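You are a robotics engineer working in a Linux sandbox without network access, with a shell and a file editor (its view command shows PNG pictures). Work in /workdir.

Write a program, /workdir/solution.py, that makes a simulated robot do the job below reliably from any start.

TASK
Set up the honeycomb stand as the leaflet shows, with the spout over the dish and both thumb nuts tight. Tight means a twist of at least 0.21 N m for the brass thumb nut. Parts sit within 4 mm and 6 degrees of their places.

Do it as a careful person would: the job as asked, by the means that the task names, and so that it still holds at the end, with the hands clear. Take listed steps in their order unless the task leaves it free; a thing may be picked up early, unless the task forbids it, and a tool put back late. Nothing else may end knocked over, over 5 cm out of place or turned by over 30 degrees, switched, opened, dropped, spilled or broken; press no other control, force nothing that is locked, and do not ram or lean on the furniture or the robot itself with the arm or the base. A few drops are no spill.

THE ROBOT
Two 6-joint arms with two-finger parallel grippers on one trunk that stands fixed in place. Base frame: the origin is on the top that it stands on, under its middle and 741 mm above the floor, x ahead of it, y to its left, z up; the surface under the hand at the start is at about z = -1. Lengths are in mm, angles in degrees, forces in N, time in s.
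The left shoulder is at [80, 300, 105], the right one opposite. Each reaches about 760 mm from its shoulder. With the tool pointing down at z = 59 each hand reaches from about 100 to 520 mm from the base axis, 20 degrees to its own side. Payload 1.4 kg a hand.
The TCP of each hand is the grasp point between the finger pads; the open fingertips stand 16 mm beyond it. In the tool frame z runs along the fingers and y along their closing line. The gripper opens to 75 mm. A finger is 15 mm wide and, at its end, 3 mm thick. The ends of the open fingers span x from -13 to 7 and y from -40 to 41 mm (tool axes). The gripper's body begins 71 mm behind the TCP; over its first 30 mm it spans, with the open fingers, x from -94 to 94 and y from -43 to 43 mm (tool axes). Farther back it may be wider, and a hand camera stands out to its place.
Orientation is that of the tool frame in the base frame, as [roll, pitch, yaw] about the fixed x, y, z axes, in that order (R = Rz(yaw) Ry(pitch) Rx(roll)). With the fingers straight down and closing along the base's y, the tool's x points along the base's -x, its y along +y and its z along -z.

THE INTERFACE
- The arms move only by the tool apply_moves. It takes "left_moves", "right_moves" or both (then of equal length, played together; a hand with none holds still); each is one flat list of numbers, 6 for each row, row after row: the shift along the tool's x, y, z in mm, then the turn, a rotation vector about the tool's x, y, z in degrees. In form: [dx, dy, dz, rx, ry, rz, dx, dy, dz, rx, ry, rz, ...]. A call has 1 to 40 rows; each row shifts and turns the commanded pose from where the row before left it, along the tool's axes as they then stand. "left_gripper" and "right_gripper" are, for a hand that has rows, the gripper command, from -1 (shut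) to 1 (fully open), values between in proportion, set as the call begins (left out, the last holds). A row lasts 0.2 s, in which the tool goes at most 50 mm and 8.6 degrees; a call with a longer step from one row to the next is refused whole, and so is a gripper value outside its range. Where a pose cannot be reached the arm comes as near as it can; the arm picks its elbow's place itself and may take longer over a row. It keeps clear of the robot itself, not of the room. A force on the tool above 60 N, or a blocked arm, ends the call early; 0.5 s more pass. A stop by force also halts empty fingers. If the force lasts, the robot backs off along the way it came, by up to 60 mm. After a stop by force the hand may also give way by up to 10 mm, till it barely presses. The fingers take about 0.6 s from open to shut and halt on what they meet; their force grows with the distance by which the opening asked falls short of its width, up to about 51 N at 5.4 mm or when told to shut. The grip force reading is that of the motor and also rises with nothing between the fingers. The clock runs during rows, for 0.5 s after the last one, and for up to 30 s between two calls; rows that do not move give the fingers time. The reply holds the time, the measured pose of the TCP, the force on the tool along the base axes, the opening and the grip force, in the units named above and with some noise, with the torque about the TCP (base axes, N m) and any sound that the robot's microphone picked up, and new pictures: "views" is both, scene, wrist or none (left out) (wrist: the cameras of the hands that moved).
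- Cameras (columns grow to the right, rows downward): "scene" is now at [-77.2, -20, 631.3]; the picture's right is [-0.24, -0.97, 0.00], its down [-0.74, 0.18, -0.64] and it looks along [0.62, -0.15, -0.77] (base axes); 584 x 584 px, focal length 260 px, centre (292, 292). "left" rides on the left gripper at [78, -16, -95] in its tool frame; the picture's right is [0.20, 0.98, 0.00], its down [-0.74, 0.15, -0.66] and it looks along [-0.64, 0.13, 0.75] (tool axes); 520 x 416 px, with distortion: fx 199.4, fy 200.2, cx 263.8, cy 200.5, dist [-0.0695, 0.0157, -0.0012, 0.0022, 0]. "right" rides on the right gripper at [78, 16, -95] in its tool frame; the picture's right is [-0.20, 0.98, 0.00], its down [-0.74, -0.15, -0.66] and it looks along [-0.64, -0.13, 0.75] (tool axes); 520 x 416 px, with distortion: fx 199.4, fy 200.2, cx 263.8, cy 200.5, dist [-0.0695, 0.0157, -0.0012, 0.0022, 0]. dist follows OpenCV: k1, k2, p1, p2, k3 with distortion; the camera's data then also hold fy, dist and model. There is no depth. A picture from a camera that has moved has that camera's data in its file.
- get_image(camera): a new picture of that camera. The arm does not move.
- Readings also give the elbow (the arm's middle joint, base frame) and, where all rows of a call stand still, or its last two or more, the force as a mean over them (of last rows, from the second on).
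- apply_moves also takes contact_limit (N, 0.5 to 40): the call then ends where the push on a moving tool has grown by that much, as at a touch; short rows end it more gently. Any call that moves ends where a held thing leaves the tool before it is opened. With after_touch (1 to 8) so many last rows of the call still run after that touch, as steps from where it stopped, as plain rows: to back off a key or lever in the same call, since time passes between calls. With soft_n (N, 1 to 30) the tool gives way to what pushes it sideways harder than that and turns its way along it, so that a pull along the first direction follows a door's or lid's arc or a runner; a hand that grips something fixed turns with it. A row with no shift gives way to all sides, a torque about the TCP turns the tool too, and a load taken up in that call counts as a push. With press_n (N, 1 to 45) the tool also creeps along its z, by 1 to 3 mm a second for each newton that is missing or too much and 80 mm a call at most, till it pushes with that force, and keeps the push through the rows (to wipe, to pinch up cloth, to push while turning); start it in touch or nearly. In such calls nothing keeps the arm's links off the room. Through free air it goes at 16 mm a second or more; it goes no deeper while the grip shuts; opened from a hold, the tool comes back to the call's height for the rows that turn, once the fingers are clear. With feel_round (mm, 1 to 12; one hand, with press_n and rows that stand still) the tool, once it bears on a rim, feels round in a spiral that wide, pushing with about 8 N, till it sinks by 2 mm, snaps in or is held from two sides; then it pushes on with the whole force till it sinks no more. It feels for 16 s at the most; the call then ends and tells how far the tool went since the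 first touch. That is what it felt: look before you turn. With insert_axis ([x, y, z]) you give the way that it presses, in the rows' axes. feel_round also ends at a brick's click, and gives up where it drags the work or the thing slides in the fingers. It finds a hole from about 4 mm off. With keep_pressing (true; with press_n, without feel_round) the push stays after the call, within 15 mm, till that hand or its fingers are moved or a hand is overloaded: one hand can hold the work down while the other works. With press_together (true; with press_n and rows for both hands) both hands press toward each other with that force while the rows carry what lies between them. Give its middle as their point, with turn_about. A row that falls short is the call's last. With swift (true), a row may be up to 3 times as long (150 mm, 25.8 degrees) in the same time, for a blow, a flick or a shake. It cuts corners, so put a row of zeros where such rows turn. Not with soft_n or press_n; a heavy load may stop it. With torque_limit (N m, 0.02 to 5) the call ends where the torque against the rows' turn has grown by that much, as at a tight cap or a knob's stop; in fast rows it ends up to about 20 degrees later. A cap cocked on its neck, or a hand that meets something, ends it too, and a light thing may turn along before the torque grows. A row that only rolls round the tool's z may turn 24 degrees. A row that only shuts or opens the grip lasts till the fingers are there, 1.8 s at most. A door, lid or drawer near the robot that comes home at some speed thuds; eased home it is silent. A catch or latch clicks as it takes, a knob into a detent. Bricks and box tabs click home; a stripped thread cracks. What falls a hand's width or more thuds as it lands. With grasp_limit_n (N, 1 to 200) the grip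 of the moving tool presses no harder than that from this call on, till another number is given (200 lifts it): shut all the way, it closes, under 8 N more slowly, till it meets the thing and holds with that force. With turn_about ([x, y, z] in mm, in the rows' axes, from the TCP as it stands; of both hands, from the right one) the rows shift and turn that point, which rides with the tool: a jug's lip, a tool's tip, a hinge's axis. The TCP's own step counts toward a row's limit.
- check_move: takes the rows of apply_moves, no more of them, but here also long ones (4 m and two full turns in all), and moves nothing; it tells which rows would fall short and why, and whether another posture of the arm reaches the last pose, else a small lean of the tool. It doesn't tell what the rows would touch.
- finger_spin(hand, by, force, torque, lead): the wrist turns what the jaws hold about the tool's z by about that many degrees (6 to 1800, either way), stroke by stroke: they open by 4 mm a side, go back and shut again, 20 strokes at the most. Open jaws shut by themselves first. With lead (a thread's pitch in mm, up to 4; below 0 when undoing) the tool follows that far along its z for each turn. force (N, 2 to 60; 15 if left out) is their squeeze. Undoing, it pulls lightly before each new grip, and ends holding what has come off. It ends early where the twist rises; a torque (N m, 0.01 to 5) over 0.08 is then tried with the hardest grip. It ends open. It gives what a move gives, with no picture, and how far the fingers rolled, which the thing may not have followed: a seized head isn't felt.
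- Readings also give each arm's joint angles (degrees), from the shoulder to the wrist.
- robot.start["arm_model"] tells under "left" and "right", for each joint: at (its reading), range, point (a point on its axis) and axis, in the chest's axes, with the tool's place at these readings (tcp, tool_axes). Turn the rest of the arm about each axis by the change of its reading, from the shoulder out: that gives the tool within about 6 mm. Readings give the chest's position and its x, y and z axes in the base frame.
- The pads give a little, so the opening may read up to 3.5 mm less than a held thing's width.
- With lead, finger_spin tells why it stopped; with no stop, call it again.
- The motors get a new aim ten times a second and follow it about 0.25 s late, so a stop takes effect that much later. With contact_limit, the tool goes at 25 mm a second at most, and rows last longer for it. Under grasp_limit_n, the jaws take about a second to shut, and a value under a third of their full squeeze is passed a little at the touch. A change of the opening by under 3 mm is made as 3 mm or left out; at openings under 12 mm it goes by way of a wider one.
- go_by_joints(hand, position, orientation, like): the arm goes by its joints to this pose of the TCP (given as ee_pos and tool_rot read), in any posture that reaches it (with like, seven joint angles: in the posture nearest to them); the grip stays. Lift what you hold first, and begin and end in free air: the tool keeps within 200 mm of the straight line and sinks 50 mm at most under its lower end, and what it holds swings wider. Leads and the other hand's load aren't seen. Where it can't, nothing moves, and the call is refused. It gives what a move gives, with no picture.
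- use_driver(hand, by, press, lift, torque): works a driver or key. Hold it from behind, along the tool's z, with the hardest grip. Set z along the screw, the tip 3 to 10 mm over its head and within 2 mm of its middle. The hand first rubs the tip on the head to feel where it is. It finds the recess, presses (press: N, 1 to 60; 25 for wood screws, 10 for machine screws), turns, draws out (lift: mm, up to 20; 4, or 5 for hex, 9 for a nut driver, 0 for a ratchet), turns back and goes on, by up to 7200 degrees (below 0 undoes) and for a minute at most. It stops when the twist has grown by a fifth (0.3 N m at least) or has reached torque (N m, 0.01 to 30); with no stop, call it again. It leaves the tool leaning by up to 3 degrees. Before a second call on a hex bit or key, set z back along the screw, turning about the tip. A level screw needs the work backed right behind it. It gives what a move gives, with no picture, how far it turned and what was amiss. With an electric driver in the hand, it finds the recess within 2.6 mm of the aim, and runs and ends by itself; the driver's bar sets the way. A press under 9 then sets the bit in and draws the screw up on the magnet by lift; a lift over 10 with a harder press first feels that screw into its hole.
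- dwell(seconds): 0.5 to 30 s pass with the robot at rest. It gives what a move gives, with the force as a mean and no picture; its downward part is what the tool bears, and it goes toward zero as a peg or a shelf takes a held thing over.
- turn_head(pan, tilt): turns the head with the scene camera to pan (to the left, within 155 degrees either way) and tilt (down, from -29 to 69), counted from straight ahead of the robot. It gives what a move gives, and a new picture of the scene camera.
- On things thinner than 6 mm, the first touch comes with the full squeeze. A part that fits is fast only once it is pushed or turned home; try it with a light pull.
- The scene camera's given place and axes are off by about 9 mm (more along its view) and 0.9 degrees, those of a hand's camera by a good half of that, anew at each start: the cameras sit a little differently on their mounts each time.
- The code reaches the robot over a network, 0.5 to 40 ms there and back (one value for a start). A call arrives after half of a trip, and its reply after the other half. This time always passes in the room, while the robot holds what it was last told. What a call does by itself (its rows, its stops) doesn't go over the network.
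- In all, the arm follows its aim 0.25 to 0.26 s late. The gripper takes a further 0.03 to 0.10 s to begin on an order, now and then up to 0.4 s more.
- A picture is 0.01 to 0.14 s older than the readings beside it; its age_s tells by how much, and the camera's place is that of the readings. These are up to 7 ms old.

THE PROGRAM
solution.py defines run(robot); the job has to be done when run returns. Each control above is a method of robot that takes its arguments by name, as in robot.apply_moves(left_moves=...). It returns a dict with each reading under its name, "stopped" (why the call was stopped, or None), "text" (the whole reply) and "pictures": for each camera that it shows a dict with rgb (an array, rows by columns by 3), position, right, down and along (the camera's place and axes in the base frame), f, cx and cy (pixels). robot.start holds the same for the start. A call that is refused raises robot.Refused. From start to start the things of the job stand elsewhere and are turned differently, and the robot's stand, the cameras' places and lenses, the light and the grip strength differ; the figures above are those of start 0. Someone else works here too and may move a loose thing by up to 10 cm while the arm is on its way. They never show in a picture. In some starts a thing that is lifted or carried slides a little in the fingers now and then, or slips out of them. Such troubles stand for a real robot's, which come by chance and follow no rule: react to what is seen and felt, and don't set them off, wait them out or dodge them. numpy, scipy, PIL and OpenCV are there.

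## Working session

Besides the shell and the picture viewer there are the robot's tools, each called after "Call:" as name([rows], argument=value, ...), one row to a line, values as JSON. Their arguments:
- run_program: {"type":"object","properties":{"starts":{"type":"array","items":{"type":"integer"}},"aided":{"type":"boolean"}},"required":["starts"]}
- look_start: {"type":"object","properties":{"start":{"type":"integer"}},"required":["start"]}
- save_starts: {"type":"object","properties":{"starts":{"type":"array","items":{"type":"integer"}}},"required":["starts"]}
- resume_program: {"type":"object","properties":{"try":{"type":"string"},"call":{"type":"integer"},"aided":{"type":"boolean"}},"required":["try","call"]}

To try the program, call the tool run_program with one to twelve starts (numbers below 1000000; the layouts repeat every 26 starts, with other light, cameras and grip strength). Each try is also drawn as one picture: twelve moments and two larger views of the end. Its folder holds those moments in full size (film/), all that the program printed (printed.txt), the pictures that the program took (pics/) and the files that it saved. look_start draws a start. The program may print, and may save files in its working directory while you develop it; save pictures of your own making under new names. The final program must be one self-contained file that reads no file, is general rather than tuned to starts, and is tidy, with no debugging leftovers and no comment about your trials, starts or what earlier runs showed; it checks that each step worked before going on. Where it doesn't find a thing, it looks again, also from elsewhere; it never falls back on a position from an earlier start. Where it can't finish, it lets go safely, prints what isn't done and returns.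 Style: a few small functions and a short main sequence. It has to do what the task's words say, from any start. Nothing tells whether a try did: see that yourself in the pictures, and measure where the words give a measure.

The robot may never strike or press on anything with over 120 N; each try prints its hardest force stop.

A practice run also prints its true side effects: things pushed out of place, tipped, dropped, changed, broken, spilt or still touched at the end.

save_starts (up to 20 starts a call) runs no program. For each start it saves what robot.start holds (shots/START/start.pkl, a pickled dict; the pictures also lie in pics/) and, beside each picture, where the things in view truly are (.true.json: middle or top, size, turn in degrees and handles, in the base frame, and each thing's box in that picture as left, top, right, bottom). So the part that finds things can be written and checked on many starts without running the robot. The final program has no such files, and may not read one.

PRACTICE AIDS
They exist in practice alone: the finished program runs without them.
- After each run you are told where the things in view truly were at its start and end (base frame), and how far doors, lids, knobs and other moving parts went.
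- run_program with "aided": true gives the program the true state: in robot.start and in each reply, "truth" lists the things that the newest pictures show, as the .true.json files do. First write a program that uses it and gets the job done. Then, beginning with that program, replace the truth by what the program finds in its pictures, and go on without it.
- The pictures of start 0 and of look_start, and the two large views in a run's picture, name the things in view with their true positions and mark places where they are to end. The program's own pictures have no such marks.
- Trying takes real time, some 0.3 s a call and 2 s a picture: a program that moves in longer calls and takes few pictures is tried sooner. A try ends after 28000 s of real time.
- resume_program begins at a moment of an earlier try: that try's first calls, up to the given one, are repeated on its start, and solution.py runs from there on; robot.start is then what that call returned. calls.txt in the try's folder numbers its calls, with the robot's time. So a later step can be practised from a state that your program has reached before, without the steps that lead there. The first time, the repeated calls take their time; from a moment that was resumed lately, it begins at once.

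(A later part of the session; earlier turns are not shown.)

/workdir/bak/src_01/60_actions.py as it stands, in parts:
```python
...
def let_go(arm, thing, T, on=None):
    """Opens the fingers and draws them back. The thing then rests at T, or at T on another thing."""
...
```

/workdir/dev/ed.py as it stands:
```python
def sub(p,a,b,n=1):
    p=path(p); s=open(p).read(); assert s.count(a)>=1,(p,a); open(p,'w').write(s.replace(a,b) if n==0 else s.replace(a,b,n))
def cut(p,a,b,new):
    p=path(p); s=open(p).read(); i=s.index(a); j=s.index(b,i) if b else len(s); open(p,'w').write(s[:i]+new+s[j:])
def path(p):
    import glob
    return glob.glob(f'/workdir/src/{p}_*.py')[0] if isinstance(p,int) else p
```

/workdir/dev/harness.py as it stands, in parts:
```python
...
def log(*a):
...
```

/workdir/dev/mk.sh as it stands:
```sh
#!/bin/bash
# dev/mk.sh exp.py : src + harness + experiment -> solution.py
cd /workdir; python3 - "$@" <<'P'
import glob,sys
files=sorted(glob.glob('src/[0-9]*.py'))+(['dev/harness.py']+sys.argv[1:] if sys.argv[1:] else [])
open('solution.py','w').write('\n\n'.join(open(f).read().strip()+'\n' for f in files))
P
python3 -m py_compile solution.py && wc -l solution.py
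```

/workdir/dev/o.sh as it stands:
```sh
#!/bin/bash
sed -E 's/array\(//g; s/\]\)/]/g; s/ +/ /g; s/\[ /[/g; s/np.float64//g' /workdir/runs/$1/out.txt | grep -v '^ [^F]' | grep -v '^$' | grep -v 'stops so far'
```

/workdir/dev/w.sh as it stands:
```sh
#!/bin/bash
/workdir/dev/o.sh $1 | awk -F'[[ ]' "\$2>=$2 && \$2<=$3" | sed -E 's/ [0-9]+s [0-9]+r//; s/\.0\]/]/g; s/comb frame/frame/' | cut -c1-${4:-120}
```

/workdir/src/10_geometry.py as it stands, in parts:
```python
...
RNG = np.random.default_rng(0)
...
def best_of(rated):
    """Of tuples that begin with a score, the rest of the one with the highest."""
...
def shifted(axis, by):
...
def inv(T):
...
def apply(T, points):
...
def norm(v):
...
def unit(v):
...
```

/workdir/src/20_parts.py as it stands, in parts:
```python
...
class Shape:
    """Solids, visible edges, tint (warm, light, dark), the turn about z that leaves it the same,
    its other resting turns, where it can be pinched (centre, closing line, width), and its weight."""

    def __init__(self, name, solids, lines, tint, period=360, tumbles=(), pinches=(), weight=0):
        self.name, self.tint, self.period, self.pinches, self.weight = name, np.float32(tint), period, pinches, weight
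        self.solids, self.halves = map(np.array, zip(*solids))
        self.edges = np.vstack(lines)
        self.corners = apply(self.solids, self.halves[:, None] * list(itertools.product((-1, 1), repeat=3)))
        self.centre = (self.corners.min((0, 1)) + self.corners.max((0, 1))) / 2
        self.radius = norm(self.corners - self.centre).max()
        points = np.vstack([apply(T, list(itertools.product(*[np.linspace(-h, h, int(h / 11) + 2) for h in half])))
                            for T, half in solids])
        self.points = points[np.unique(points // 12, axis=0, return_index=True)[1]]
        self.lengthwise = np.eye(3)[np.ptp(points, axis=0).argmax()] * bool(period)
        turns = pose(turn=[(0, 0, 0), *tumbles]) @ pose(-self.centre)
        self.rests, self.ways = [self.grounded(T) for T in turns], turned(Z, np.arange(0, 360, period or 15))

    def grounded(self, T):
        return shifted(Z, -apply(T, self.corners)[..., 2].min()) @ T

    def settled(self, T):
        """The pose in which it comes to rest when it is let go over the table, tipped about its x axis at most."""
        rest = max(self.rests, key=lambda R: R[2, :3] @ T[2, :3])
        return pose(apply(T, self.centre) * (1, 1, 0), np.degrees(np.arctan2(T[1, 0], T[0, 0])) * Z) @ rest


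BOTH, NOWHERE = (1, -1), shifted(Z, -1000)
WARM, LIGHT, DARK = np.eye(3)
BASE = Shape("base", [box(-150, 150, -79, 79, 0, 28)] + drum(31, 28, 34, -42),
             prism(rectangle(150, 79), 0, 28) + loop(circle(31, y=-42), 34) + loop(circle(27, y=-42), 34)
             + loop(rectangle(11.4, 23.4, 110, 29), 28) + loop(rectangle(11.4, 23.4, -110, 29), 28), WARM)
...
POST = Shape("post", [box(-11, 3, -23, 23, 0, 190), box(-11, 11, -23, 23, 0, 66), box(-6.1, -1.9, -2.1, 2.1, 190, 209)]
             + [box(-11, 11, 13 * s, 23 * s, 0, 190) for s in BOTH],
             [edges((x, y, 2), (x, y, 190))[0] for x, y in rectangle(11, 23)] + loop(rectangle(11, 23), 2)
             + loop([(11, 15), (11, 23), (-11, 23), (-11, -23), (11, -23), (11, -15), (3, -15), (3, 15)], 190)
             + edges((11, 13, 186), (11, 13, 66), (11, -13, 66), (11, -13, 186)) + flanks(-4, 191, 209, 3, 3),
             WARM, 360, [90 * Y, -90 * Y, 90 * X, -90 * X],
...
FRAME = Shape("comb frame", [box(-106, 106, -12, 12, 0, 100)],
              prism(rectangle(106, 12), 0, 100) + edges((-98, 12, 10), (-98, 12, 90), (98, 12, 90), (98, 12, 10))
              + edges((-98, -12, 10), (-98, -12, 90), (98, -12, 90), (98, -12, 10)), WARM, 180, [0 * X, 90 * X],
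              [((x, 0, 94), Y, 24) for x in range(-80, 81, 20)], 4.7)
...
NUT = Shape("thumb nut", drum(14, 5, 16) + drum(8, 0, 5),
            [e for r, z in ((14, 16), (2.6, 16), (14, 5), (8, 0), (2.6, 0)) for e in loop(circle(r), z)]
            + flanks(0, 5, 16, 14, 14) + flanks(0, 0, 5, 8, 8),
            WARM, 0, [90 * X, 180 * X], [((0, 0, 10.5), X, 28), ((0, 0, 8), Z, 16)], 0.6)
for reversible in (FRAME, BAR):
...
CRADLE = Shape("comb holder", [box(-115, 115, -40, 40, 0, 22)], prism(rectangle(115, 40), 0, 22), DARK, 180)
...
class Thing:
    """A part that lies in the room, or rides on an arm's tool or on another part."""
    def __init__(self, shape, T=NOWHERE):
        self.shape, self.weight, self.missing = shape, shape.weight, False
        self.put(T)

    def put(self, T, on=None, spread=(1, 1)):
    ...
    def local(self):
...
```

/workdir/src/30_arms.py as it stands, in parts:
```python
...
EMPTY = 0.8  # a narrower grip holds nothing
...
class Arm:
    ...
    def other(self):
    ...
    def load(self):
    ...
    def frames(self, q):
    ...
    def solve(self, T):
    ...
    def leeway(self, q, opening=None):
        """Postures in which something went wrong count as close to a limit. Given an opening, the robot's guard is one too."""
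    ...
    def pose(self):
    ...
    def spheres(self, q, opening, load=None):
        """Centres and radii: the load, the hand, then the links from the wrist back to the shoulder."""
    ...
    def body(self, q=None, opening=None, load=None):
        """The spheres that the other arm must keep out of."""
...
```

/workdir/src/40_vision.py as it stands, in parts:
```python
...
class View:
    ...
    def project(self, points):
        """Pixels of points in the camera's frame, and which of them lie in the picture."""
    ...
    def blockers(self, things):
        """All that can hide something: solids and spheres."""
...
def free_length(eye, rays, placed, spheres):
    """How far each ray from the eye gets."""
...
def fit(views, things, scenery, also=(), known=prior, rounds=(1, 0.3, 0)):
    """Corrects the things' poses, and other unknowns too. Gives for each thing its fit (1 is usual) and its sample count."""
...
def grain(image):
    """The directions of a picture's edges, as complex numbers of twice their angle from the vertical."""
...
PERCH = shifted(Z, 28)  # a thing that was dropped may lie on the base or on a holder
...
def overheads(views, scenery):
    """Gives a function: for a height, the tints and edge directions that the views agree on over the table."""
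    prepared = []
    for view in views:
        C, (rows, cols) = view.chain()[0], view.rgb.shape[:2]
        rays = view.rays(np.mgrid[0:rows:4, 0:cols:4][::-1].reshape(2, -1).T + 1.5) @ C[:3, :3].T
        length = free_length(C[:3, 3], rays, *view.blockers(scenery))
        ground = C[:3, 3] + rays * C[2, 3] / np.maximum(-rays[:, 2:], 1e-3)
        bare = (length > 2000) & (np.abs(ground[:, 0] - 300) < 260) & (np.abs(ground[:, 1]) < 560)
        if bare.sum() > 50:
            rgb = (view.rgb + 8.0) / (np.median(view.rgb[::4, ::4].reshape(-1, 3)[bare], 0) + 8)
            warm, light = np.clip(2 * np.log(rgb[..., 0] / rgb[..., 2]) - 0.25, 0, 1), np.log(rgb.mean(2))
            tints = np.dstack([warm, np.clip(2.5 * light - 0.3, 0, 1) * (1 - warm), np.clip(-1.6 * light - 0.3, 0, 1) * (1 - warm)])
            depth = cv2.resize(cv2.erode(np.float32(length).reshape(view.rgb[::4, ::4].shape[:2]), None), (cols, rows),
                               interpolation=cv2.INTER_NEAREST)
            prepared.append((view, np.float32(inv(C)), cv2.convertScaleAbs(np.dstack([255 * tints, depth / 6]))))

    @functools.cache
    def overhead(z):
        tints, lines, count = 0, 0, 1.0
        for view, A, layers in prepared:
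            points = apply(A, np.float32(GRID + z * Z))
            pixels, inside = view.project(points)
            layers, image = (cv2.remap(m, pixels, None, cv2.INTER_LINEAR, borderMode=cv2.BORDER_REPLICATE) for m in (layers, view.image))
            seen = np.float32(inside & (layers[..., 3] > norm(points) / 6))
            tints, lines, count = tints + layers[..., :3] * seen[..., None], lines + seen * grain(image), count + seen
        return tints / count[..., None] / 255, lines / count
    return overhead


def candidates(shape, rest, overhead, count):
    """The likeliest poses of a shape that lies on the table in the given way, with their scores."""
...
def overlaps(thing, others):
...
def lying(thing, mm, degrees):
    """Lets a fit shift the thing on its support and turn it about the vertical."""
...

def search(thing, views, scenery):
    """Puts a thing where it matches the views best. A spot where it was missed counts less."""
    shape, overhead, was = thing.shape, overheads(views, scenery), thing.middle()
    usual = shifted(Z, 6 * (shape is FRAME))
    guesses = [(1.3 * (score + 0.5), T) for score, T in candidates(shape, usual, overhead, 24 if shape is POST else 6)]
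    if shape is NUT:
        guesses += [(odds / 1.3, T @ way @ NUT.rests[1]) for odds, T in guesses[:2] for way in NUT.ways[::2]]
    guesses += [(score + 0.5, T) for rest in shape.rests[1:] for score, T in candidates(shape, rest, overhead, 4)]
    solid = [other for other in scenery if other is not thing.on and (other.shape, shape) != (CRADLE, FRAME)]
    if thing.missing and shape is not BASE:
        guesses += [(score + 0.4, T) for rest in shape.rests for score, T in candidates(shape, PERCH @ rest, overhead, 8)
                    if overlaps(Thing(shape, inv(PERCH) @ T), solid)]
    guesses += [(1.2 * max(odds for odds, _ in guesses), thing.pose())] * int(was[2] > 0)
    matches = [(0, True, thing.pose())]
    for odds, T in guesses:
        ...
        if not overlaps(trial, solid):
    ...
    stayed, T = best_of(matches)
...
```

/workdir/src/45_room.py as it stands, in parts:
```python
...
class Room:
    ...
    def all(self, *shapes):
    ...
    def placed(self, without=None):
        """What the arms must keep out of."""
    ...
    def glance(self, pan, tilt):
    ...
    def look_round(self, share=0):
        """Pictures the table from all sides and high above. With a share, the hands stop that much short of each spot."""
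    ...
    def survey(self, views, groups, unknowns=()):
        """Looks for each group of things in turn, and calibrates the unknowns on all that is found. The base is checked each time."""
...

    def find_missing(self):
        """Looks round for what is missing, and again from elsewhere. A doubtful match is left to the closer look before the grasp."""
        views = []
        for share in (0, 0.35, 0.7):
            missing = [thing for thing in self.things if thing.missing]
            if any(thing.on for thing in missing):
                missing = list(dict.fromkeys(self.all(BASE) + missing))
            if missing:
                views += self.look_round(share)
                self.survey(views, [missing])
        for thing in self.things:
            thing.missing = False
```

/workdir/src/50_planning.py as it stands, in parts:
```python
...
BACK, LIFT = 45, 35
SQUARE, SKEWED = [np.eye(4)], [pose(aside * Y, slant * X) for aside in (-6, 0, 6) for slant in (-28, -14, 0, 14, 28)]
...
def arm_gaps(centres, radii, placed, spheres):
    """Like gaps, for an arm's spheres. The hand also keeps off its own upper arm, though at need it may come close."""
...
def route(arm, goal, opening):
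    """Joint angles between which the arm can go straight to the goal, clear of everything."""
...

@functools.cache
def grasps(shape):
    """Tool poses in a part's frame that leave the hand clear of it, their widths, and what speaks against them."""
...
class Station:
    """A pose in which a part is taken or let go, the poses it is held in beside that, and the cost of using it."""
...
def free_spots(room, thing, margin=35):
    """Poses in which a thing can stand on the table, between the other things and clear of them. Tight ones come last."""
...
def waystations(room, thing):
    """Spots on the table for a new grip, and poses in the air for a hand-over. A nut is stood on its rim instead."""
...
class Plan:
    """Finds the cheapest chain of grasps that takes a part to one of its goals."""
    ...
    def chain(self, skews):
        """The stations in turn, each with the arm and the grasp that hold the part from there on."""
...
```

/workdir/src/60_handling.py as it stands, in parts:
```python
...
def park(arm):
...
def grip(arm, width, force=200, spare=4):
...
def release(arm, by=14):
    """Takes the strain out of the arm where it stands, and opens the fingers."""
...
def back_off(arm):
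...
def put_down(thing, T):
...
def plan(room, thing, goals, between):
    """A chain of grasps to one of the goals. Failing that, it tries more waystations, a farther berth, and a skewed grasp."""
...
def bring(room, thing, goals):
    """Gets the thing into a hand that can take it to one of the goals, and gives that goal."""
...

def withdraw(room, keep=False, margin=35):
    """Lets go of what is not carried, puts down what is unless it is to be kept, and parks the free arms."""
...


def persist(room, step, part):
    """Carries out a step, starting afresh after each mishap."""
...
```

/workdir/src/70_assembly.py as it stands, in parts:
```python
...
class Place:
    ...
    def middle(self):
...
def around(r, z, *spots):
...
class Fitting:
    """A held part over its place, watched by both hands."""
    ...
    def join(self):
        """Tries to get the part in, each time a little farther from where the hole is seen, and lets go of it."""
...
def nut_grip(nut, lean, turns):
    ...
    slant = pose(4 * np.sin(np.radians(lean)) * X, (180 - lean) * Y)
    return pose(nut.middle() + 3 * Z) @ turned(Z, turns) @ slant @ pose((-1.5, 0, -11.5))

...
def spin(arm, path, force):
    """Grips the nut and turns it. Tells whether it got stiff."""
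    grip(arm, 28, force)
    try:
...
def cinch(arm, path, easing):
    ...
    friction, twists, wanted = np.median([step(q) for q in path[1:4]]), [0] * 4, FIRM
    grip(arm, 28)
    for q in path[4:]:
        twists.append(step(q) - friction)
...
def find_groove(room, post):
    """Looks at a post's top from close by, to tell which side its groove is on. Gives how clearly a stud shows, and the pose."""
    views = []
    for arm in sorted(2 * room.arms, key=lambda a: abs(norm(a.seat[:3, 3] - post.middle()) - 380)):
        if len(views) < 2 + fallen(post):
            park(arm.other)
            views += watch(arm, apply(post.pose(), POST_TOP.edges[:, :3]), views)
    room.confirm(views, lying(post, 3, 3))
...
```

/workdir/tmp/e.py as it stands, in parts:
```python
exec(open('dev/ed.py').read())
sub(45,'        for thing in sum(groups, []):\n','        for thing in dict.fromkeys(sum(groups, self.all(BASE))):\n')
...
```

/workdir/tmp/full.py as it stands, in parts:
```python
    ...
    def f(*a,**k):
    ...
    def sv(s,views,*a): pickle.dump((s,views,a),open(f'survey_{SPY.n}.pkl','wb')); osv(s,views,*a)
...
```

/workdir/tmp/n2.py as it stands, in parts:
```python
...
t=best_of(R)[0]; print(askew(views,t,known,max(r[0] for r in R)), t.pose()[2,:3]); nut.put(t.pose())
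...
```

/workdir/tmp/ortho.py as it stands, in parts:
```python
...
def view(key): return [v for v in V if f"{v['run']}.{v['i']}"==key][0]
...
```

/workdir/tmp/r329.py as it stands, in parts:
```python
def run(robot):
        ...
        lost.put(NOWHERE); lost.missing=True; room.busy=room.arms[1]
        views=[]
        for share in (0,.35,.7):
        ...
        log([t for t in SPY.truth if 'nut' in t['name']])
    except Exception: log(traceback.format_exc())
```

View /workdir/tmp/v.png

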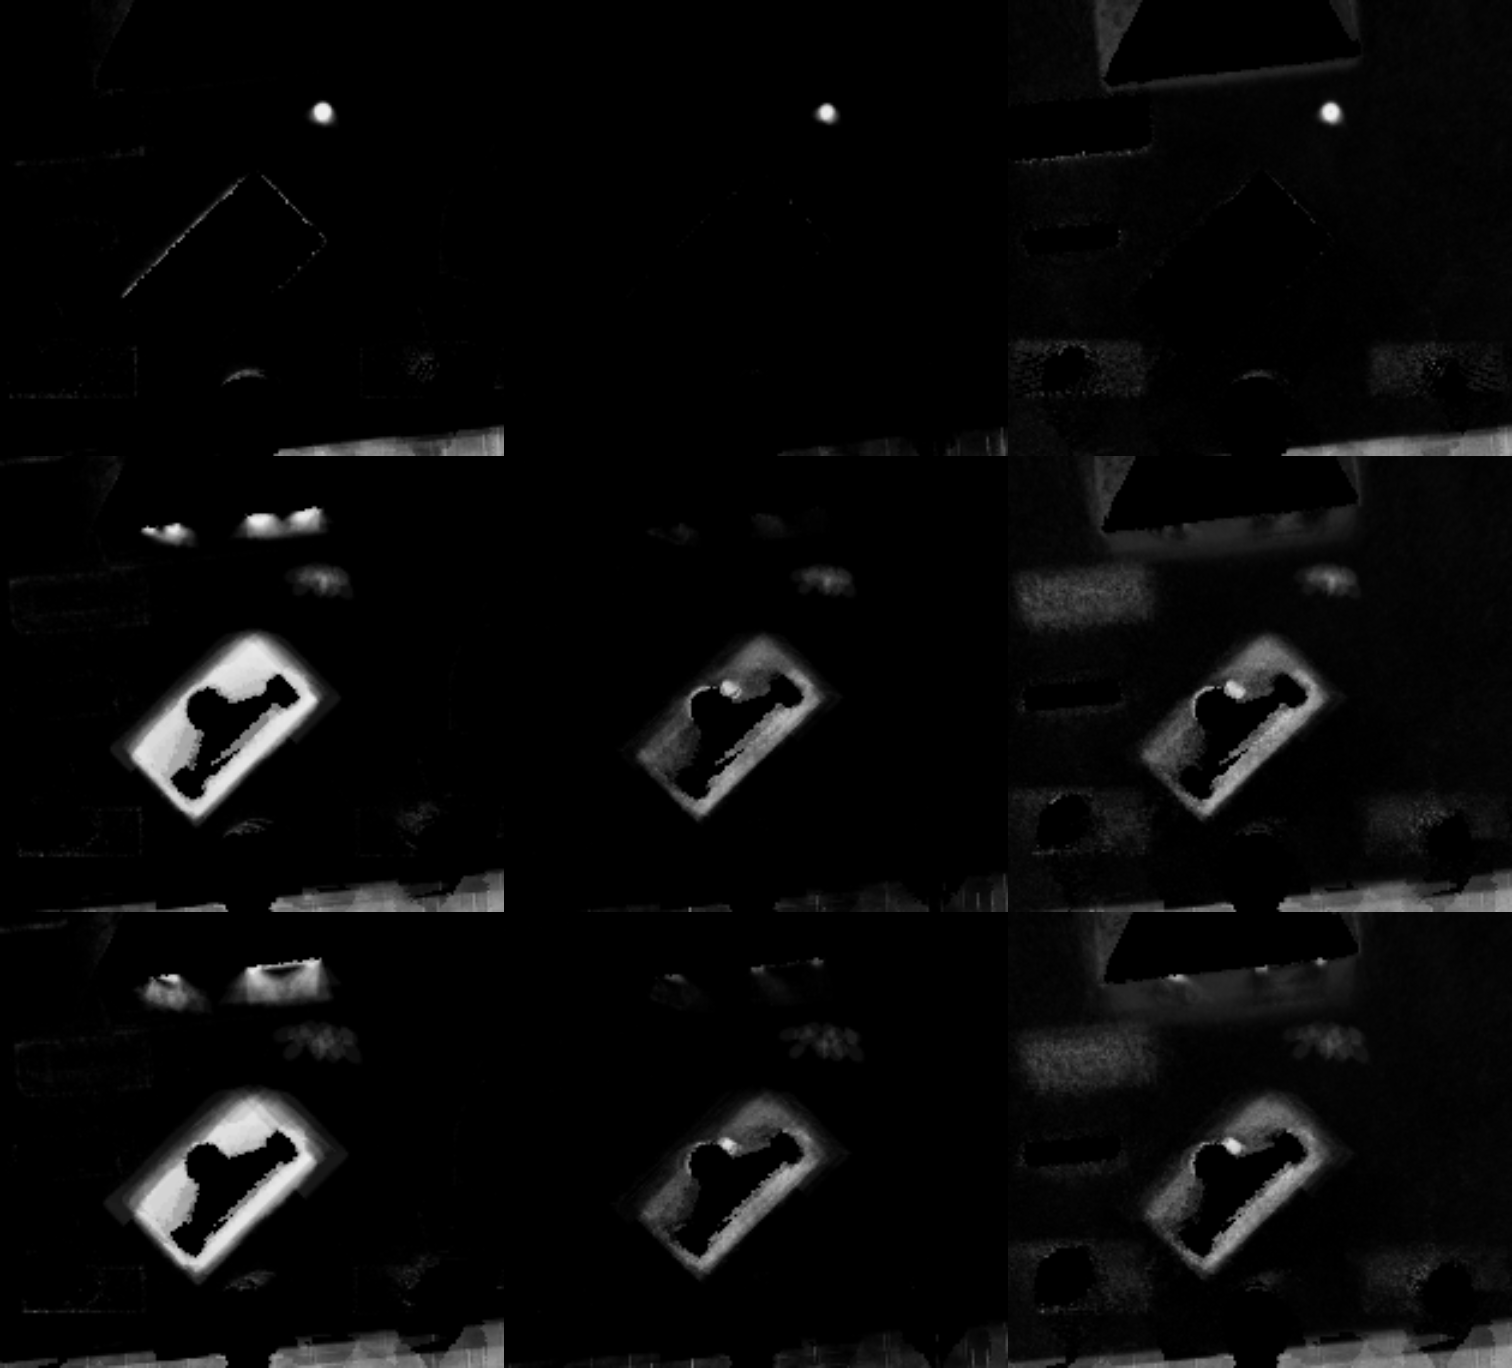

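```bash
cd /workdir && cat > tmp/n4.py <<'E'
exec(open('dev/lib.py').read())
for d in sorted(glob.glob('runs/049_*')+glob.glob('runs/052_*')+glob.glob('runs/040_*')):
    fs=sorted(glob.glob(d+'/ck_*.pkl'),key=lambda f:int(f.split('_')[-1][:-4])); sv=sorted(glob.glob(d+'/survey_*.pkl'),key=lambda f:int(f.split('_')[-1][:-4]))
    if not fs or not sv: continue
    r0,views,_=pickle.load(open(sv[0],'rb')); room=pickle.load(open(fs[0],'rb'))['room']
    for a,b in zip(r0.arms,room.arms):
        for n in('foot','offsets','mount'): getattr(a,n).value=getattr(b,n).value
    r0.head.value=room.head.value
    out={}
    for name,P in (('nut',np.vstack([apply(t.pose(),around(7,14)) for t in room.all(NUT)])),('base',apply(room.all(BASE)[0].pose(),around(15,28,(70,-40),(-70,-40),(0,40))))):
        L=[]
        for v in views:
            C=v.chain()[0]; u,ok=v.project(apply(inv(C),P)); ok&=free_length(C[:3,3],unit(P-C[:3,3]),*v.blockers(room.things))>norm(P-C[:3,3])-8
            G=np.c_[RNG.uniform((60,-500),(560,500),(300,2)),np.zeros(300)]; g,k=v.project(apply(inv(C),G)); k&=free_length(C[:3,3],unit(G-C[:3,3]),*v.blockers(room.things))>2000
            if k.sum()>10:
                m=np.median(v.rgb[g[k,1].astype(int),g[k,0].astype(int)],0)+8; c=(v.rgb[u[ok,1].round().astype(int),u[ok,0].round().astype(int)]+8.)/m; L.append(np.log(c[:,:2]/c[:,2:]))
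        L=np.vstack(L); out[name]=np.percentile(L[:,1],[15,50,85]),np.percentile(2*L[:,1]-L[:,0],[15,50,85])
    print(d[-3:],*out['nut'],'|',*out['base'])
E
python tmp/n4.py
```

```text
261 [0.73 0.96 1.13] [0.53 0.7  0.84] | [0.13 0.22 0.31] [-0.19 -0.12 -0.03]
262 [0.77 0.92 1.09] [0.65 0.78 0.95] | [0.23 0.29 0.36] [-0.04  0.01  0.07]
263 [0.74 0.98 1.23] [0.51 0.7  0.92] | [0.21 0.33 0.46] [-0.1  -0.    0.11]
264 [0.94 1.05 1.16] [0.72 0.82 0.92] | [0.32 0.41 0.49] [-0.05  0.03  0.13]
269 [0.81 1.1  1.37] [0.58 0.85 1.1 ] | [0.21 0.33 0.52] [-0.12 -0.02  0.1 ]
271 [0.38 0.72 0.94] [0.23 0.48 0.68] | [-0.11 -0.06 -0.01] [-0.55 -0.49 -0.42]
272 [0.82 1.02 1.18] [0.69 0.85 0.98] | [0.35 0.42 0.51] [0.01 0.06 0.13]
273 [0.94 1.3  1.58] [0.63 0.96 1.22] | [0.25 0.37 0.44] [-0.14 -0.05  0.01]
274 [0.84 1.18 1.44] [0.57 0.89 1.11] | [0.25 0.38 0.54] [-0.16 -0.07  0.05]
275 [0.71 0.94 1.11] [0.45 0.64 0.82] | [0.06 0.14 0.27] [-0.35 -0.31 -0.2 ]
276 [0.82 1.12 1.39] [0.66 0.96 1.19] | [0.19 0.27 0.41] [-0.07  0.01  0.09]
277 [0.74 1.08 1.64] [0.6  0.89 1.4 ] | [0.07 0.18 0.28] [-0.25 -0.19 -0.14]
313 [0.68 0.91 1.1 ] [0.53 0.69 0.83] | [0.27 0.34 0.44] [-0.02  0.04  0.11]
314 [0.8  0.99 1.38] [0.52 0.67 1.06] | [0.28 0.36 0.45] [-0.03  0.04  0.11]
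315 [0.49 0.72 0.92] [0.23 0.43 0.59] | [0.16 0.29 0.43] [-0.22 -0.08  0.05]
316 [1.18 1.41 1.85] [1.   1.21 1.63] | [0.21 0.3  0.48] [-0.08 -0.02  0.16]
317 [0.73 1.11 1.43] [0.72 1.02 1.18] | [0.36 0.44 0.53] [0.13 0.18 0.27]
318 [0.84 0.96 1.09] [0.52 0.63 0.73] | [0.2  0.29 0.39] [-0.24 -0.17 -0.09]
319 [0.66 0.79 0.92] [0.5  0.6  0.76] | [0.15 0.19 0.24] [-0.17 -0.12 -0.09]
320 [0.6  0.79 0.97] [0.37 0.51 0.67] | [0.13 0.21 0.3 ] [-0.19 -0.12 -0.06]
321 [0.66 0.82 0.98] [0.36 0.47 0.61] | [0.01 0.06 0.12] [-0.38 -0.32 -0.28]
322 [0.8  1.2  1.48] [0.63 1.01 1.27] | [0.23 0.47 0.6 ] [-0.03  0.15  0.24]
323 [0.54 0.81 1.01] [0.39 0.67 0.83] | [0.06 0.11 0.18] [-0.28 -0.23 -0.18]
324 [0.69 0.86 1.03] [0.52 0.65 0.8 ] | [0.12 0.19 0.25] [-0.19 -0.14 -0.09]
328 [0.82 0.89 0.99] [0.51 0.58 0.65] | [0.21 0.31 0.42] [-0.12 -0.05  0.02]
329 [0.95 1.42 1.74] [0.77 1.19 1.49] | [0.4  0.57 0.72] [0.09 0.23 0.36]
```

```bash
cd /workdir && python - <<'E'
exec(open('dev/ed.py').read())
sub(20,"tint (warm, light, dark)","tint (warm, light, dark, brassy)")
sub(20,"WARM, LIGHT, DARK = np.eye(3)","WARM, LIGHT, DARK, BRASSY = np.eye(4)")
sub(20,"            WARM, 0, [90 * X, 180 * X]","            0.3 * WARM + 1.7 * BRASSY, 0, [90 * X, 180 * X]")
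cut(40,"            rgb = (view.rgb + 8.0)","    @functools.cache\n    def overhead",
'''            rgb = (view.rgb + 8.0) / (np.median(view.rgb[::4, ::4].reshape(-1, 3)[bare], 0) + 8)
            warm, light = np.clip(2 * np.log(rgb[..., 0] / rgb[..., 2]) - 0.25, 0, 1), np.log(rgb.mean(2))
            tints = np.dstack([warm, np.clip(2.5 * light - 0.3, 0, 1) * (1 - warm), np.clip(-1.6 * light - 0.3, 0, 1) * (1 - warm),
                               np.clip(np.log(rgb) @ (-1.5, 3, -1.5) - 0.2, 0, 1) * warm])
            depth = cv2.resize(cv2.erode(np.float32(length).reshape(view.rgb[::4, ::4].shape[:2]), None), (cols, rows),
                               interpolation=cv2.INTER_NEAREST)
            prepared.append((view, np.float32(inv(C)), [cv2.convertScaleAbs(255 * tints), cv2.convertScaleAbs(depth / 6), view.image]))

''')
cut(40,"            layers, image = (cv2.remap","        return tints / count",
'''            tint, depth, image = (cv2.remap(layer, pixels, None, cv2.INTER_LINEAR, borderMode=cv2.BORDER_REPLICATE) for layer in layers)
            seen = np.float32(inside & (depth > norm(points) / 6))
            tints, lines, count = tints + tint * seen[..., None], lines + seen * grain(image), count + seen
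''')
E
cat > tmp/n5.py <<'E'
exec(open('dev/lib.py').read())
room,views,nut=pickle.load(open('tmp/n329.pkl','rb'))
known=[t for t in room.things if t is not nut]; oh=overheads(views,known)
for lv in (np.eye(4),PERCH):
  for k,rest in enumerate(NUT.rests):
    for s,T in candidates(NUT,lv@rest,oh,4):
        t=lying(Thing(NUT,T),4,20); o=overlaps(t,known); q=fit(views,[t],known); print(lv[2,3],k,f'{s:.2f}',o,q[0],q[1],t.middle())
E
python tmp/n5.py; grep -l "found thumb nut" runs/*/out.txt | tr '\n' ' '
```

```text
0.0 0 0.85 True [1.07] [273] [ 492.66 -124.41    7.99]
0.0 0 0.28 False [0.24] [86] [ -84.03 -132.42    8.  ]
0.0 0 0.24 False [0.28] [28] [ 939.6  -124.14    8.  ]
0.0 0 0.23 False [0.25] [70] [229.8  675.48   8.  ]
0.0 1 0.77 True [0.37] [185] [ 490.71 -120.58   12.88]
0.0 1 0.77 True [0.4] [187] [ 492.98 -129.2    12.87]
0.0 1 0.75 True [0.13] [239] [ 485.6  -118.64   12.88]
0.0 1 0.74 True [0.12] [205] [ 483.91 -133.3    12.88]
0.0 2 0.41 True [0.28] [220] [ 489.21 -128.63    8.  ]
0.0 2 0.29 False [0.14] [93] [ -80.87 -119.4     8.  ]
0.0 2 0.24 False [0.18] [18] [ 937.53 -115.36    8.  ]
0.0 2 0.23 False [0.2] [45] [  3.68 642.11   8.  ]
28.0 0 0.78 False [0.35] [106] [288.41  38.08  36.  ]
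28.0 0 0.32 False [0.11] [187] [236.92 -58.92  36.  ]
28.0 0 0.31 False [0.16] [157] [89.2  86.84 36.  ]
28.0 0 0.29 False [0.2] [219] [272.12 -97.06  36.  ]
28.0 1 0.74 False [0.2] [104] [290.58  38.98  40.88]
28.0 1 0.72 False [0.13] [107] [288.1   34.82  40.88]
28.0 1 0.67 False [0.29] [93] [283.44  41.34  40.88]
28.0 1 0.65 False [0.55] [112] [290.38  36.65  40.88]
28.0 2 0.72 False [0.29] [118] [287.82  36.92  36.  ]
28.0 2 0.34 False [0.22] [243] [ 279.12 -101.44   36.  ]
28.0 2 0.33 False [0.17] [189] [88.57 92.74 36.  ]
28.0 2 0.32 False [0.13] [219] [245.19 -54.5   36.  ]
runs/021_start2/out.txt runs/021_start7/out.txt runs/023_start22/out.txt runs/023_start7/out.txt runs/024_start10/out.txt runs/025_start24/out.txt runs/025_start4/out.txt runs/025_start5/out.txt runs/027_start19/out.txt runs/027_start21/out.txt runs/027_start25/out.txt runs/028_start105/out.txt runs/028_start99/out.txt runs/029_start119/out.txt runs/029_start122/out.txt runs/030_start124/out.txt runs/030_start127/out.txt runs/030_start136/out.txt runs/033_start210/out.txt runs/033_start211/out.txt runs/037_start215/out.txt runs/037_start216/out.txt runs/037_start232/out.txt runs/040_start269/out.txt runs/040_start273/out.txt runs/044_start300/out.txt runs/044_start301/out.txt runs/046_start304/out.txt runs/049_start316/out.txt runs/049_start319/out.txt runs/049_start320/out.txt 
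```

```bash
cd /workdir && python - <<'E'
exec(open('dev/ed.py').read())
cut(40,"def search(thing, views, scenery):",None,'''def guesses(thing, overhead, solid):
    """Poses in which a thing may lie, with their odds."""
    shape = thing.shape
    usual = shifted(Z, 6 * (shape is FRAME))
    found = [(1.3 * (score + 0.5), T) for score, T in candidates(shape, usual, overhead, 24 if shape is POST else 6)]
    found += [(score + 0.5, T) for rest in shape.rests[1:] for score, T in candidates(shape, rest, overhead, 4)]
    if thing.missing and shape is not BASE:
        found += [(score + 0.4, T) for rest in shape.rests for score, T in candidates(shape, PERCH @ rest, overhead, 8)
                  if overlaps(Thing(shape, inv(PERCH) @ T), solid)]
    if shape is NUT:
        upright = sorted(found, key=lambda guess: -guess[0] * guess[1][2, 2])[:2 + thing.missing]
        found += [(odds / 1.3, T @ way @ NUT.rests[1]) for odds, T in upright for way in NUT.ways[::2]]
    return found + [(1.2 * max(odds for odds, _ in found), thing.pose())] * int(thing.middle()[2] > 0)


def search(thing, views, scenery):
    """Puts a thing where it matches the views best. Spots where it was missed count less."""
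    shape, matches = thing.shape, [(0, True, thing.pose())]
    solid = [other for other in scenery if other is not thing.on and (other.shape, shape) != (CRADLE, FRAME)]
    for odds, T in guesses(thing, overheads(views, scenery), solid):
        trial = lying(Thing(shape, T), 4, min(900 / norm(np.ptp(apply(T, shape.points), axis=0)[:2]), 20))
        if not overlaps(trial, solid):
            quality = fit(views, [trial], scenery)[0][0]
            stayed, *missed = [norm(trial.middle() - spot) < 8 for spot in (thing.middle(), *thing.missed_at)]
            matches.append((quality ** 2 * odds * 0.6 ** sum(missed), stayed, trial.pose()))
    stayed, T = best_of(matches)
    if not (stayed and thing.on):
        thing.put(T)
''')
sub(20,"self.shape, self.weight, self.missing = shape, shape.weight, False","self.shape, self.weight, self.missing, self.missed_at = shape, shape.weight, False, []")
sub(45,'''        views = []
        for share in (0, 0.35, 0.7):
''','''        views = []
        for thing in self.things:
            thing.missed_at += [thing.middle()] * thing.missing
        for share in (0, 0.35, 0.7):
''')
E
grep -n "missing = \|missing=" src/*.py; echo "Thing.missed_at=[]" >> dev/harness.py; grep -h -B3 -A3 "found thumb nut" runs/04*/out.txt | cut -c1-130 | grep -E "PRINT|found|conf thumb" | head -60
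```

```text
src/45_room.py:63:            thing.missing = thing.on not in self.arms
src/45_room.py:102:            thing.missing = (askew(views, thing, known, quality) if thing.missing and quality < 0.7 else quality) < 0.5
src/45_room.py:119:            missing = [thing for thing in self.things if thing.missing]
src/45_room.py:121:                missing = list(dict.fromkeys(self.all(BASE) + missing))
src/45_room.py:126:            thing.missing = False
src/60_handling.py:90:    thing.missing = not giver
src/60_handling.py:93:    thing.missing = False
src/60_handling.py:155:            arm.load.missing = True
src/70_assembly.py:297:    thing.missing = quality <= 0.55
[357 1088s 1976r] PRINT thumb nut: stopped in row 6 (right hand): the held thing left the tool; the commanded pose is now the meas
[409 1252s 2139r]  found thumb nut [384.2 -250.8 8.0] up-1
[413 1281s 2167r]  conf thumb nut 1 [1.6] [-2.5 -0.5 0.0] 0.1
[420 1290s 2178r]  conf thumb nut 1 [1.3] [0.4 0.1 6.9] 1.6
[337 1030s 1872r]  conf thumb nut 1 [0.2] [0.0 0.0 0.0] 0.0
[337 1030s 1872r] PRINT thumb nut: the thumb nut is not where it was
[393 1200s 2062r]  found thumb nut [151.0 -50.9 8.0] up1
[397 1235s 2093r]  conf thumb nut 1 [1.5] [0.1 -1.5 -0.0] 0.0
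[404 1244s 2105r]  conf thumb nut 1 [1.4] [-2.1 0.1 -0.0] 0.2
[380 1023s 1455r]  conf thumb nut 1 [0.3] [0.0 0.0 0.0] 0.0
[380 1023s 1455r] PRINT thumb nut: the thumb nut is not where it was
[433 1172s 1573r]  found thumb nut [302.3 -58.9 8.0] up1
[437 1200s 1593r]  conf thumb nut 1 [1.5] [1.2 0.8 -0.0] 0.2
[444 1207s 1601r]  conf thumb nut 1 [1.1] [-0.0 -0.2 -1.6] 0.2
[346 888s 1331r] PRINT thumb nut: stopped in row 6 (right hand): the held thing left the tool; the commanded pose is now the measu
[401 1039s 1452r]  found thumb nut [218.7 -274.3 8.0] up1
[405 1069s 1474r]  conf thumb nut 1 [1.3] [0.3 0.6 0.0] 0.1
[412 1077s 1482r]  conf thumb nut 1 [1.2] [2.1 0.2 -2.4] 0.2
[682 1677s 710r] PRINT thumb nut: the thumb nut is not where it was
[713 1767s 771r] PRINT thumb nut: out of reach
[765 1912s 896r]  found thumb nut [125.6 146.6 12.9] up-0
[812 2038s 1005r]  found base [272.2 97.1 16.9] up1
[817 2091s 1065r]  conf thumb nut 1 [0.4] [0.0 0.0 0.0] 0.0
[817 2091s 1065r] PRINT thumb nut: the thumb nut is not where it was
[876 2270s 1205r]  found thumb nut [19.1 744.8 12.9] up0
[923 2396s 1332r]  found thumb nut [-75.7 740.4 12.9] up0
[928 2446s 1373r]  conf thumb nut 1 [0.4] [0.0 0.0 0.0] 0.0
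[928 2446s 1373r] PRINT thumb nut: the thumb nut is not where it was
[982 2608s 1498r]  found thumb nut [-74.5 742.0 12.9] up0
[1029 2734s 1615r]  found thumb nut [-74.9 741.7 12.9] up0
[1034 2784s 1653r]  conf thumb nut 1 [0.3] [0.0 0.0 0.0] 0.0
[1034 2784s 1653r] PRINT thumb nut: the thumb nut is not where it was
[1088 2947s 1775r]  found thumb nut [-75.0 741.0 12.9] up0
[1093 2985s 1801r]  conf thumb nut 1 [0.2] [0.0 0.0 0.0] 0.0
[1093 2985s 1801r] PRINT thumb nut: the thumb nut is not where it was
[1147 3148s 1918r]  found thumb nut [-75.1 738.3 15.2] up0
[1152 3186s 1945r]  conf thumb nut 1 [0.1] [0.0 0.0 0.0] 0.0
[1152 3186s 1945r] PRINT thumb nut: the thumb nut is not where it was
[1206 3346s 2062r]  found thumb nut [-74.8 737.7 15.2] up0
[1253 3468s 2180r]  found thumb nut [-74.7 739.0 15.2] up0
[1258 3518s 2222r]  conf thumb nut 1 [0.8] [4.3 4.9 0.0] 0.6
[1262 3522s 2225r] PRINT thumb nut: the fingers did not get hold of it
[1319 3688s 2351r]  found thumb nut [-74.2 743.8 15.2] up0
[1366 3813s 2474r]  found thumb nut [-65.0 742.7 8.0] up1
[1413 3953s 2629r]  found thumb nut [-75.1 739.9 12.9] up0
[1417 3999s 2679r]  conf thumb nut 1 [0.5] [0.0 0.0 0.0] 0.0
[1417 3999s 2679r] PRINT thumb nut: the thumb nut is not where it was
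[1471 4158s 2794r]  found thumb nut [-75.6 742.0 12.9] up0
[1476 4202s 2824r]  conf thumb nut 1 [0.2] [0.0 0.0 0.0] 0.0
[1476 4202s 2824r] PRINT thumb nut: the thumb nut is not where it was
[1530 4361s 2940r]  found thumb nut [-75.0 741.6 12.9] up0
[1535 4405s 2970r]  conf thumb nut 1 [0.3] [0.0 0.0 0.0] 0.0
[1535 4405s 2970r] PRINT thumb nut: the thumb nut is not where it was
[1589 4563s 3082r]  found thumb nut [-75.7 740.3 12.9] up0
[1594 4608s 3113r]  conf thumb nut 1 [0.3] [0.0 0.0 0.0] 0.0
[1594 4608s 3113r] PRINT thumb nut: the thumb nut is not where it was
[341 906s 1209r] PRINT thumb nut: stopped in row 11 (left hand): the held thing left the tool; the commanded pose is now the measu
[395 1058s 1323r]  found thumb nut [170.2 10.9 8.0] up-1
[399 1084s 1340r]  conf thumb nut 1 [1.7] [-1.8 -2.1 0.0] 0.0
[406 1092s 1347r]  conf thumb nut 1 [1.3] [-0.3 0.0 6.2] 2.4
```

```bash
cd /workdir && python - <<'E'
exec(open('dev/ed.py').read())
cut(60,"def withdraw(room","def persist(",'''def let_go(arm, margin):
    """Puts down what the hand carries, or else opens it and backs it off from whatever it is close to."""
    room, thing = arm.room, arm.load
    centres, radii = arm.spheres(np.array([arm.goal] * 2), np.array([arm.opening, 75]))
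    if thing:
        spots = [Station("table", shifted(Z, drop) @ T, LIFT, drop / 2)
                 for T, drop in zip(free_spots(room, thing, margin), 15 * (0, 0, 8, 20))]
        put_down(thing, bring(room, thing, spots).T)
    elif arm_gaps(centres, radii, room.placed(), [arm.other.body(load=arm.other.load)]).min() < 15:
        release(arm)
        back_off(arm)


def withdraw(room, keep=False, margin=35):
    """Frees the hands and parks the arms, but for one that may keep what it carries."""
    for arm in room.arms:
        if arm.load and arm.opening < EMPTY:
            arm.load.missing = True
            arm.load.put(NOWHERE)
    keep = keep and not any(thing.missing for thing in room.things)
    arms = [arm for arm in room.arms if not arm.load] + [arm for arm in room.arms if arm.load and not keep]
    for arm in arms:
        with contextlib.suppress(Trouble):
            let_go(arm, margin)
    for arm in 3 * arms:
        with contextlib.suppress(Trouble):
            park(arm)


''')
cut(45,"    def find_missing(self):",None,'''    def find_missing(self):
        """Looks round for what is missing, and again from elsewhere. A doubtful match is left to the closer look before the grasp."""
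        views = []
        for thing in self.things:
            thing.missed_at = thing.missed_at + [thing.middle()] * int(thing.missing)
        for share in (0, 0.35, 0.7):
            missing = [thing for thing in self.things if thing.missing]
            if any(thing.on for thing in missing):
                missing = list(dict.fromkeys(self.all(BASE) + missing))
            if missing:
                for arm in self.arms:
                    park(arm)
                views += self.look_round(share)
                self.survey(views, [missing])
        for thing in self.things:
            thing.missing = False
''')
sub(40,'''Spots where it was missed count less."""
    shape, matches = thing.shape, [(0, True, thing.pose())]
''','''Spots where it was missed count less. The stand only yields to a fair match."""
    shape = thing.shape
    matches = [(0.2 * bool(thing.on or shape is BASE and thing.middle()[2] > 0), True, thing.pose())]
''')
E
dev/w.sh 052_start328 140 310 150
```

```text
[142] conf post 2 [1.3] [-0.0 -0.1 0.2] 0.6
[152] conf post 1 [0.7] [0.6 0.2 -1.6] 1.0
[152] took right 21.5 [-0.2 -1.1 52.3]
[157] conf post 2 [1] [-3.1 -0.3 0.8] 0.9
[167] conf post 1 [1] [-0.7 -0.8 -0.1] 0.7
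[167] took left 21.5 [-0.7 13.7 174.1]
[167] PRINT post: no free path
[171] checkpoint post
[181] conf base 4 [1.1] [0.5 -0.5 -0] 0.5
[181] conf post 4 [0.9] [1.1 0.3 -1.5] 1.5
[183] settled [0.6 0.4 23.4] [-110.3 29.6 135]y0t0 [109.4 28.9 113]y-180t0
[187] conf base 2 [0.9] [-1.8 -0.1 -0] 0.0
[187] conf post 2 [1] [-0.1 0.1 -0.1] 0.3
[187] IN [-1.1 -0.6 1.2] [-110.3 29.6 113]y0t0 [109.4 28.9 113]y-180t0 
[191] insp 2 1.1 [0.4 -0.8 1.1 -0.1 -0.4 1.2] [-110.3 29.6 113]y0t0 [109.4 28.9 113]y-180t0
[191] checkpoint gutter
[195] conf gutter 1 [1] [-2.1 -2.5 0] 0.4
[202] conf gutter 1 [1] [-0.6 -0.0 1.2] 0.9
[202] took right 2.0 [-19.9 -37.0 23.7]
[214] conf gutter 2 [1] [1.7 2.6 0] 0.6
[214] put down
[219] conf gutter 1 [0.9] [-1.8 1.6 -0] 0.8
[226] conf gutter 1 [1.1] [-4.9 0.2 4.8] 0.9
[226] took left 2.0 [11.6 -41.1 24.2]
[236] conf base 4 [1.2] [1.9 0.3 0] 0.0
[236] conf gutter 4 [0.9] [2.8 -1.1 -2.5] 1.2
[239] settled [-0.5 -0.2 141] [-0.3 8.2 226]y0t0
[254] conf base 2 [1.2] [1.9 -0.3 0] 0.3
[254] conf gutter 2 [0.8] [0.3 0.3 -0.9] 1.0
[254] IN [0.1 1.0 -0] [-0.1 9.2 85]y0t1 
[258] insp 2 0.8 [-0.8 2.9 -2.2 5.7 -1.1 -1.9] [-0.3 8.2 84]y0t5
[258] checkpoint frame
[263] conf frame 1 [0.9] [-2.5 -0.6 -0] 0.5
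[270] conf frame 1 [0.9] [0.9 0.7 0.9] 0.8
[270] took left 23.8 [-0.4 0.2 95.3]
[272] PRINT frame: no free path
[272] checkpoint frame
[283] conf frame 2 [1] [0.9 0.4 -0] 0.2
[283] put down
[287] conf frame 1 [0.7] [0.8 -0.3 -0] 0.2
[294] conf frame 1 [1] [-5.7 1.6 -1.3] 4.1
[294] took left 23.8 [-3.3 -1.8 88]
[295] PRINT frame: no free path
[306] conf frame 2 [1.1] [-0.7 -2.5 0] 0.3
[306] put down
[309] checkpoint frame
```

```bash
cd /workdir && diff -rq src bak/src_13; dev/w.sh 052_start328 309 370 120; cat > tmp/np1.py <<'E'
exec(open('dev/lib.py').read())
run,n=sys.argv[1:3]
d=pickle.load(open(f'runs/{run}/ck_{n}.pkl','rb')); room=d['room']; place=d['left'][0]; thing=place.thing; arm=thing.on
print(arm.hand,arm.goal,[m for a in room.arms for m in a.mishaps]); 
for a in room.arms: a.mishaps=[]
goals=place.goals()
for k in range(3):
    ch=plan(room,thing,list(goals),waystations(room,thing)); print([(s.kind,a.hand,round(float(s.cost),1)) for s,a,G,w in ch])
    s=ch[1][0]; goal=arm.solve(s.held[-1]@ch[0][2]); ends=np.array([arm.goal,goal])
    print(goal,arm.leeway(ends,arm.opening),arm_gaps(*arm.spheres(ends,arm.opening,thing),room.placed(),[arm.other.body()]).min(1))
    for j in range(3):
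        t=time.time()
        try: print(len(route(arm,goal,arm.opening)),round(time.time()-t,1))
        except NoWay: print('no',round(time.time()-t,1))
E
python tmp/np1.py 052_start328 272
```

```text
Files src/20_parts.py and bak/src_13/20_parts.py differ
Files src/40_vision.py and bak/src_13/40_vision.py differ
Files src/45_room.py and bak/src_13/45_room.py differ
Files src/60_handling.py and bak/src_13/60_handling.py differ
[309] checkpoint frame
[313] conf frame 1 [0.8] [-0.8 -0.7 0] 0.2
[320] conf frame 1 [1.1] [-0.5 0.4 0.1] 2.2
[320] took left 23.8 [-1.8 -0.9 93.5]
[324] conf frame 2 [1] [0.1 -0.1 3] 0.3
[334] conf frame 1 [0.9] [-4.2 0.9 4.6] 0.9
[334] took right 23.8 [64.3 0.1 90.3]
[344] conf base 4 [1] [-0.7 -0.1 -0] 0.1
[344] conf frame 4 [1] [3.6 -0.4 0.7] 2.9
[350] settled [-0.3 -1.0 121.3] [-0.0 28.6 266]y-180t0
[357] wiggle True [2.2 -1.8 53.9] [1.1 29.4 199]y179t2
[359] wiggle True [1.7 -1.2 31.3] [0.2 29.6 176]y179t2
[361] conf base 2 [1.1] [-0.8 -1.1 -0] 0.2
[361] conf frame 2 [0.9] [-1.3 0.8 -2.2] 0.3
[361] IN [0.3 -1.4 25.5] [-0.0 28.6 171]y-180t0 drop20
[365] insp 2 1.1 [0.8 -0.4 0.5 -1.2 -0.4 -0.5] [1.1 29.4 147]y-180t0
[365] checkpoint top bar
[370] conf top bar 1 [1.2] [-0.3 -2.5 -0] 0.2
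left [-17.79  -5.64  21.24  56.72 -74.72  34.96] [array([-39.31, -13.74, -15.45,  52.54, -35.28,  12.95]), array([-17.79,  -5.64,  21.24,  56.72, -74.72,  34.96])]
[('start', 'left', 0.0), ('air', 'right', 4.7), ('goal', 'right', 6.7)]
[-81.25 -37.62   4.83  56.83  38.2   20.85] [5.27 6.69] [50. 50.]
2 0.0
2 0.0
2 0.0
[('start', 'left', 0.0), ('air', 'right', 4.7), ('goal', 'right', 6.7)]
[-43.54   0.31   6.    56.89 -48.97  78.9 ] [ 5.27 30.84] [50. 50.]
2 0.0
2 0.0
2 0.0
[('start', 'left', 0.0), ('air', 'right', 4.7), ('goal', 'right', 6.7)]
[-51.87  -8.29 -10.79  62.44 -29.28  86.32] [ 5.27 25.29] [50. 50.]
2 0.0
2 0.0
2 0.0
```

```bash
cd /workdir && cat > tmp/np2.py <<'E'
exec(open('dev/lib.py').read())
run,n=sys.argv[1:3]
d=pickle.load(open(f'runs/{run}/ck_{n}.pkl','rb')); room=d['room']; place=d['left'][0]; thing=place.thing; arm=thing.on
for a in room.arms: a.mishaps=[]
goals=place.goals(); T=arm.frames(arm.goal)[6]@thing.local()
ch=Plan(room,thing,list(goals),[Station('air',T,0,3)]).chain(SQUARE); s,taker,G,w=ch[1]; print([(s.kind,a.hand) for s,a,G,w in ch])
op=min(w+24,75); backs=taker.solve(thing.pose()@G@shifted(Z,np.linspace(-BACK,0,7))); others=[arm.body(load=thing)]
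print(taker.goal,backs[0],taker.leeway(backs,op)); g=arm_gaps(*taker.spheres(backs,op),room.placed(),others); print(g.min(1),g.argmin(1),g.shape)
for j in range(3):
    t=time.time()
    try: print(len(route(taker,backs[0],max(op,taker.opening))),round(time.time()-t,1))
    except NoWay: print('no',round(time.time()-t,1))
E
python tmp/np2.py 052_start328 272; grep -c "no free path" runs/04[0-9]_*/out.txt runs/0[45]*/printed.txt | grep -v ":0"
```

```text
[('start', 'left'), ('air', 'right'), ('goal', 'right')]
[-65.  12. -42.  80.   0.   0.] [ 33.48  21.73 -32.94  88.25  55.99 -32.56] [ 1.66  4.52  7.29  9.98 12.6  15.15 17.63]
[1.96 1.96 1.27 1.89 1.87 1.21 1.14] [21 22 21 28 22 45  6] (7, 95)
no 9.1
4 8.2
no 8.9
runs/040_start275/out.txt:1
runs/040_start276/out.txt:1
runs/044_start308/out.txt:1
runs/041_start278/printed.txt:1
runs/041_start282/printed.txt:2
runs/050_start334/printed.txt:2
```

```bash
cd /workdir && python - <<'E'
exec(open('dev/ed.py').read())
sub(70,"grip(arm, 28, force)","grip(arm, 28, force, spare=1)")
sub(70,"    grip(arm, 28)\n","    grip(arm, 28, spare=1)\n")
sub(70,"pose(nut.middle() + 3 * Z)","pose(nut.middle() + 3.8 * Z)")
E
cat > tmp/n6.py <<'E'
exec(open('dev/lib.py').read())
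fs=['runs/053_start329/survey_457.pkl']
for d in sorted(glob.glob('runs/04[0-9]_*')):
    if os.path.exists(d+'/out.txt'):
        fs+=[f'{d}/survey_{l[1:].split()[0]}.pkl' for l in open(d+'/out.txt') if 'found thumb nut' in l][:1]
for f in fs:
    if not os.path.exists(f): continue
    room,views,a=pickle.load(open(f,'rb')); t=time.time()
    for th in a[0][0]: th.missed_at=[th.middle()]
    room.survey(views,*a); print(f[5:],[(th.shape.name,th.middle().round(),th.pose()[2,2].round(1),bool(th.missing),bool(th.on)) for th in a[0][0]],round(time.time()-t),flush=True)
E
python tmp/n6.py
```

```text
053_start329/survey_457.pkl [('thumb nut', array([286.,  39.,  41.]), np.float64(-0.0), False, False)] 15
040_start269/survey_409.pkl [('thumb nut', array([ 384., -251.,    8.]), np.float64(-1.0), False, False)] 13
040_start273/survey_393.pkl [('thumb nut', array([151., -50.,   8.]), np.float64(1.0), False, False)] 12
044_start300/survey_433.pkl [('thumb nut', array([302., -59.,   8.]), np.float64(1.0), False, False)] 12
044_start301/survey_401.pkl [('thumb nut', array([ 219., -274.,    8.]), np.float64(1.0), False, False)] 13
046_start304/survey_765.pkl [('thumb nut', array([162., 145.,  41.]), np.float64(0.0), False, False)] 21
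049_start316/survey_395.pkl [('thumb nut', array([170.,  11.,   8.]), np.float64(-1.0), False, False)] 12
049_start319/survey_584.pkl [('thumb nut', array([489., 134.,  13.]), np.float64(-0.0), False, False)] 15
049_start320/survey_428.pkl [('thumb nut', array([ 112., -249.,    8.]), np.float64(1.0), False, False)] 11
```

```bash
cd /workdir && python - <<'E'
s=open('tmp/r329.py').read()
a=s.index("        views=[]"); b=s.index("    except Exception")
s=s[:a]+"        persist(room,make_way2,lost); withdraw(room); room.glance(0,50); log([t for t in SPY.truth if 'nut' in t['name']])\n"+s[b:]
s+='''
def make_way2(room,thing):
    LEFT[0].thing=thing; Fitting(room,LEFT[0]).join()
'''
open('tmp/r329b.py','w').write(s)
E
dev/mk.sh tmp/full.py tmp/r329b.py
```

```text
1980 solution.py
```

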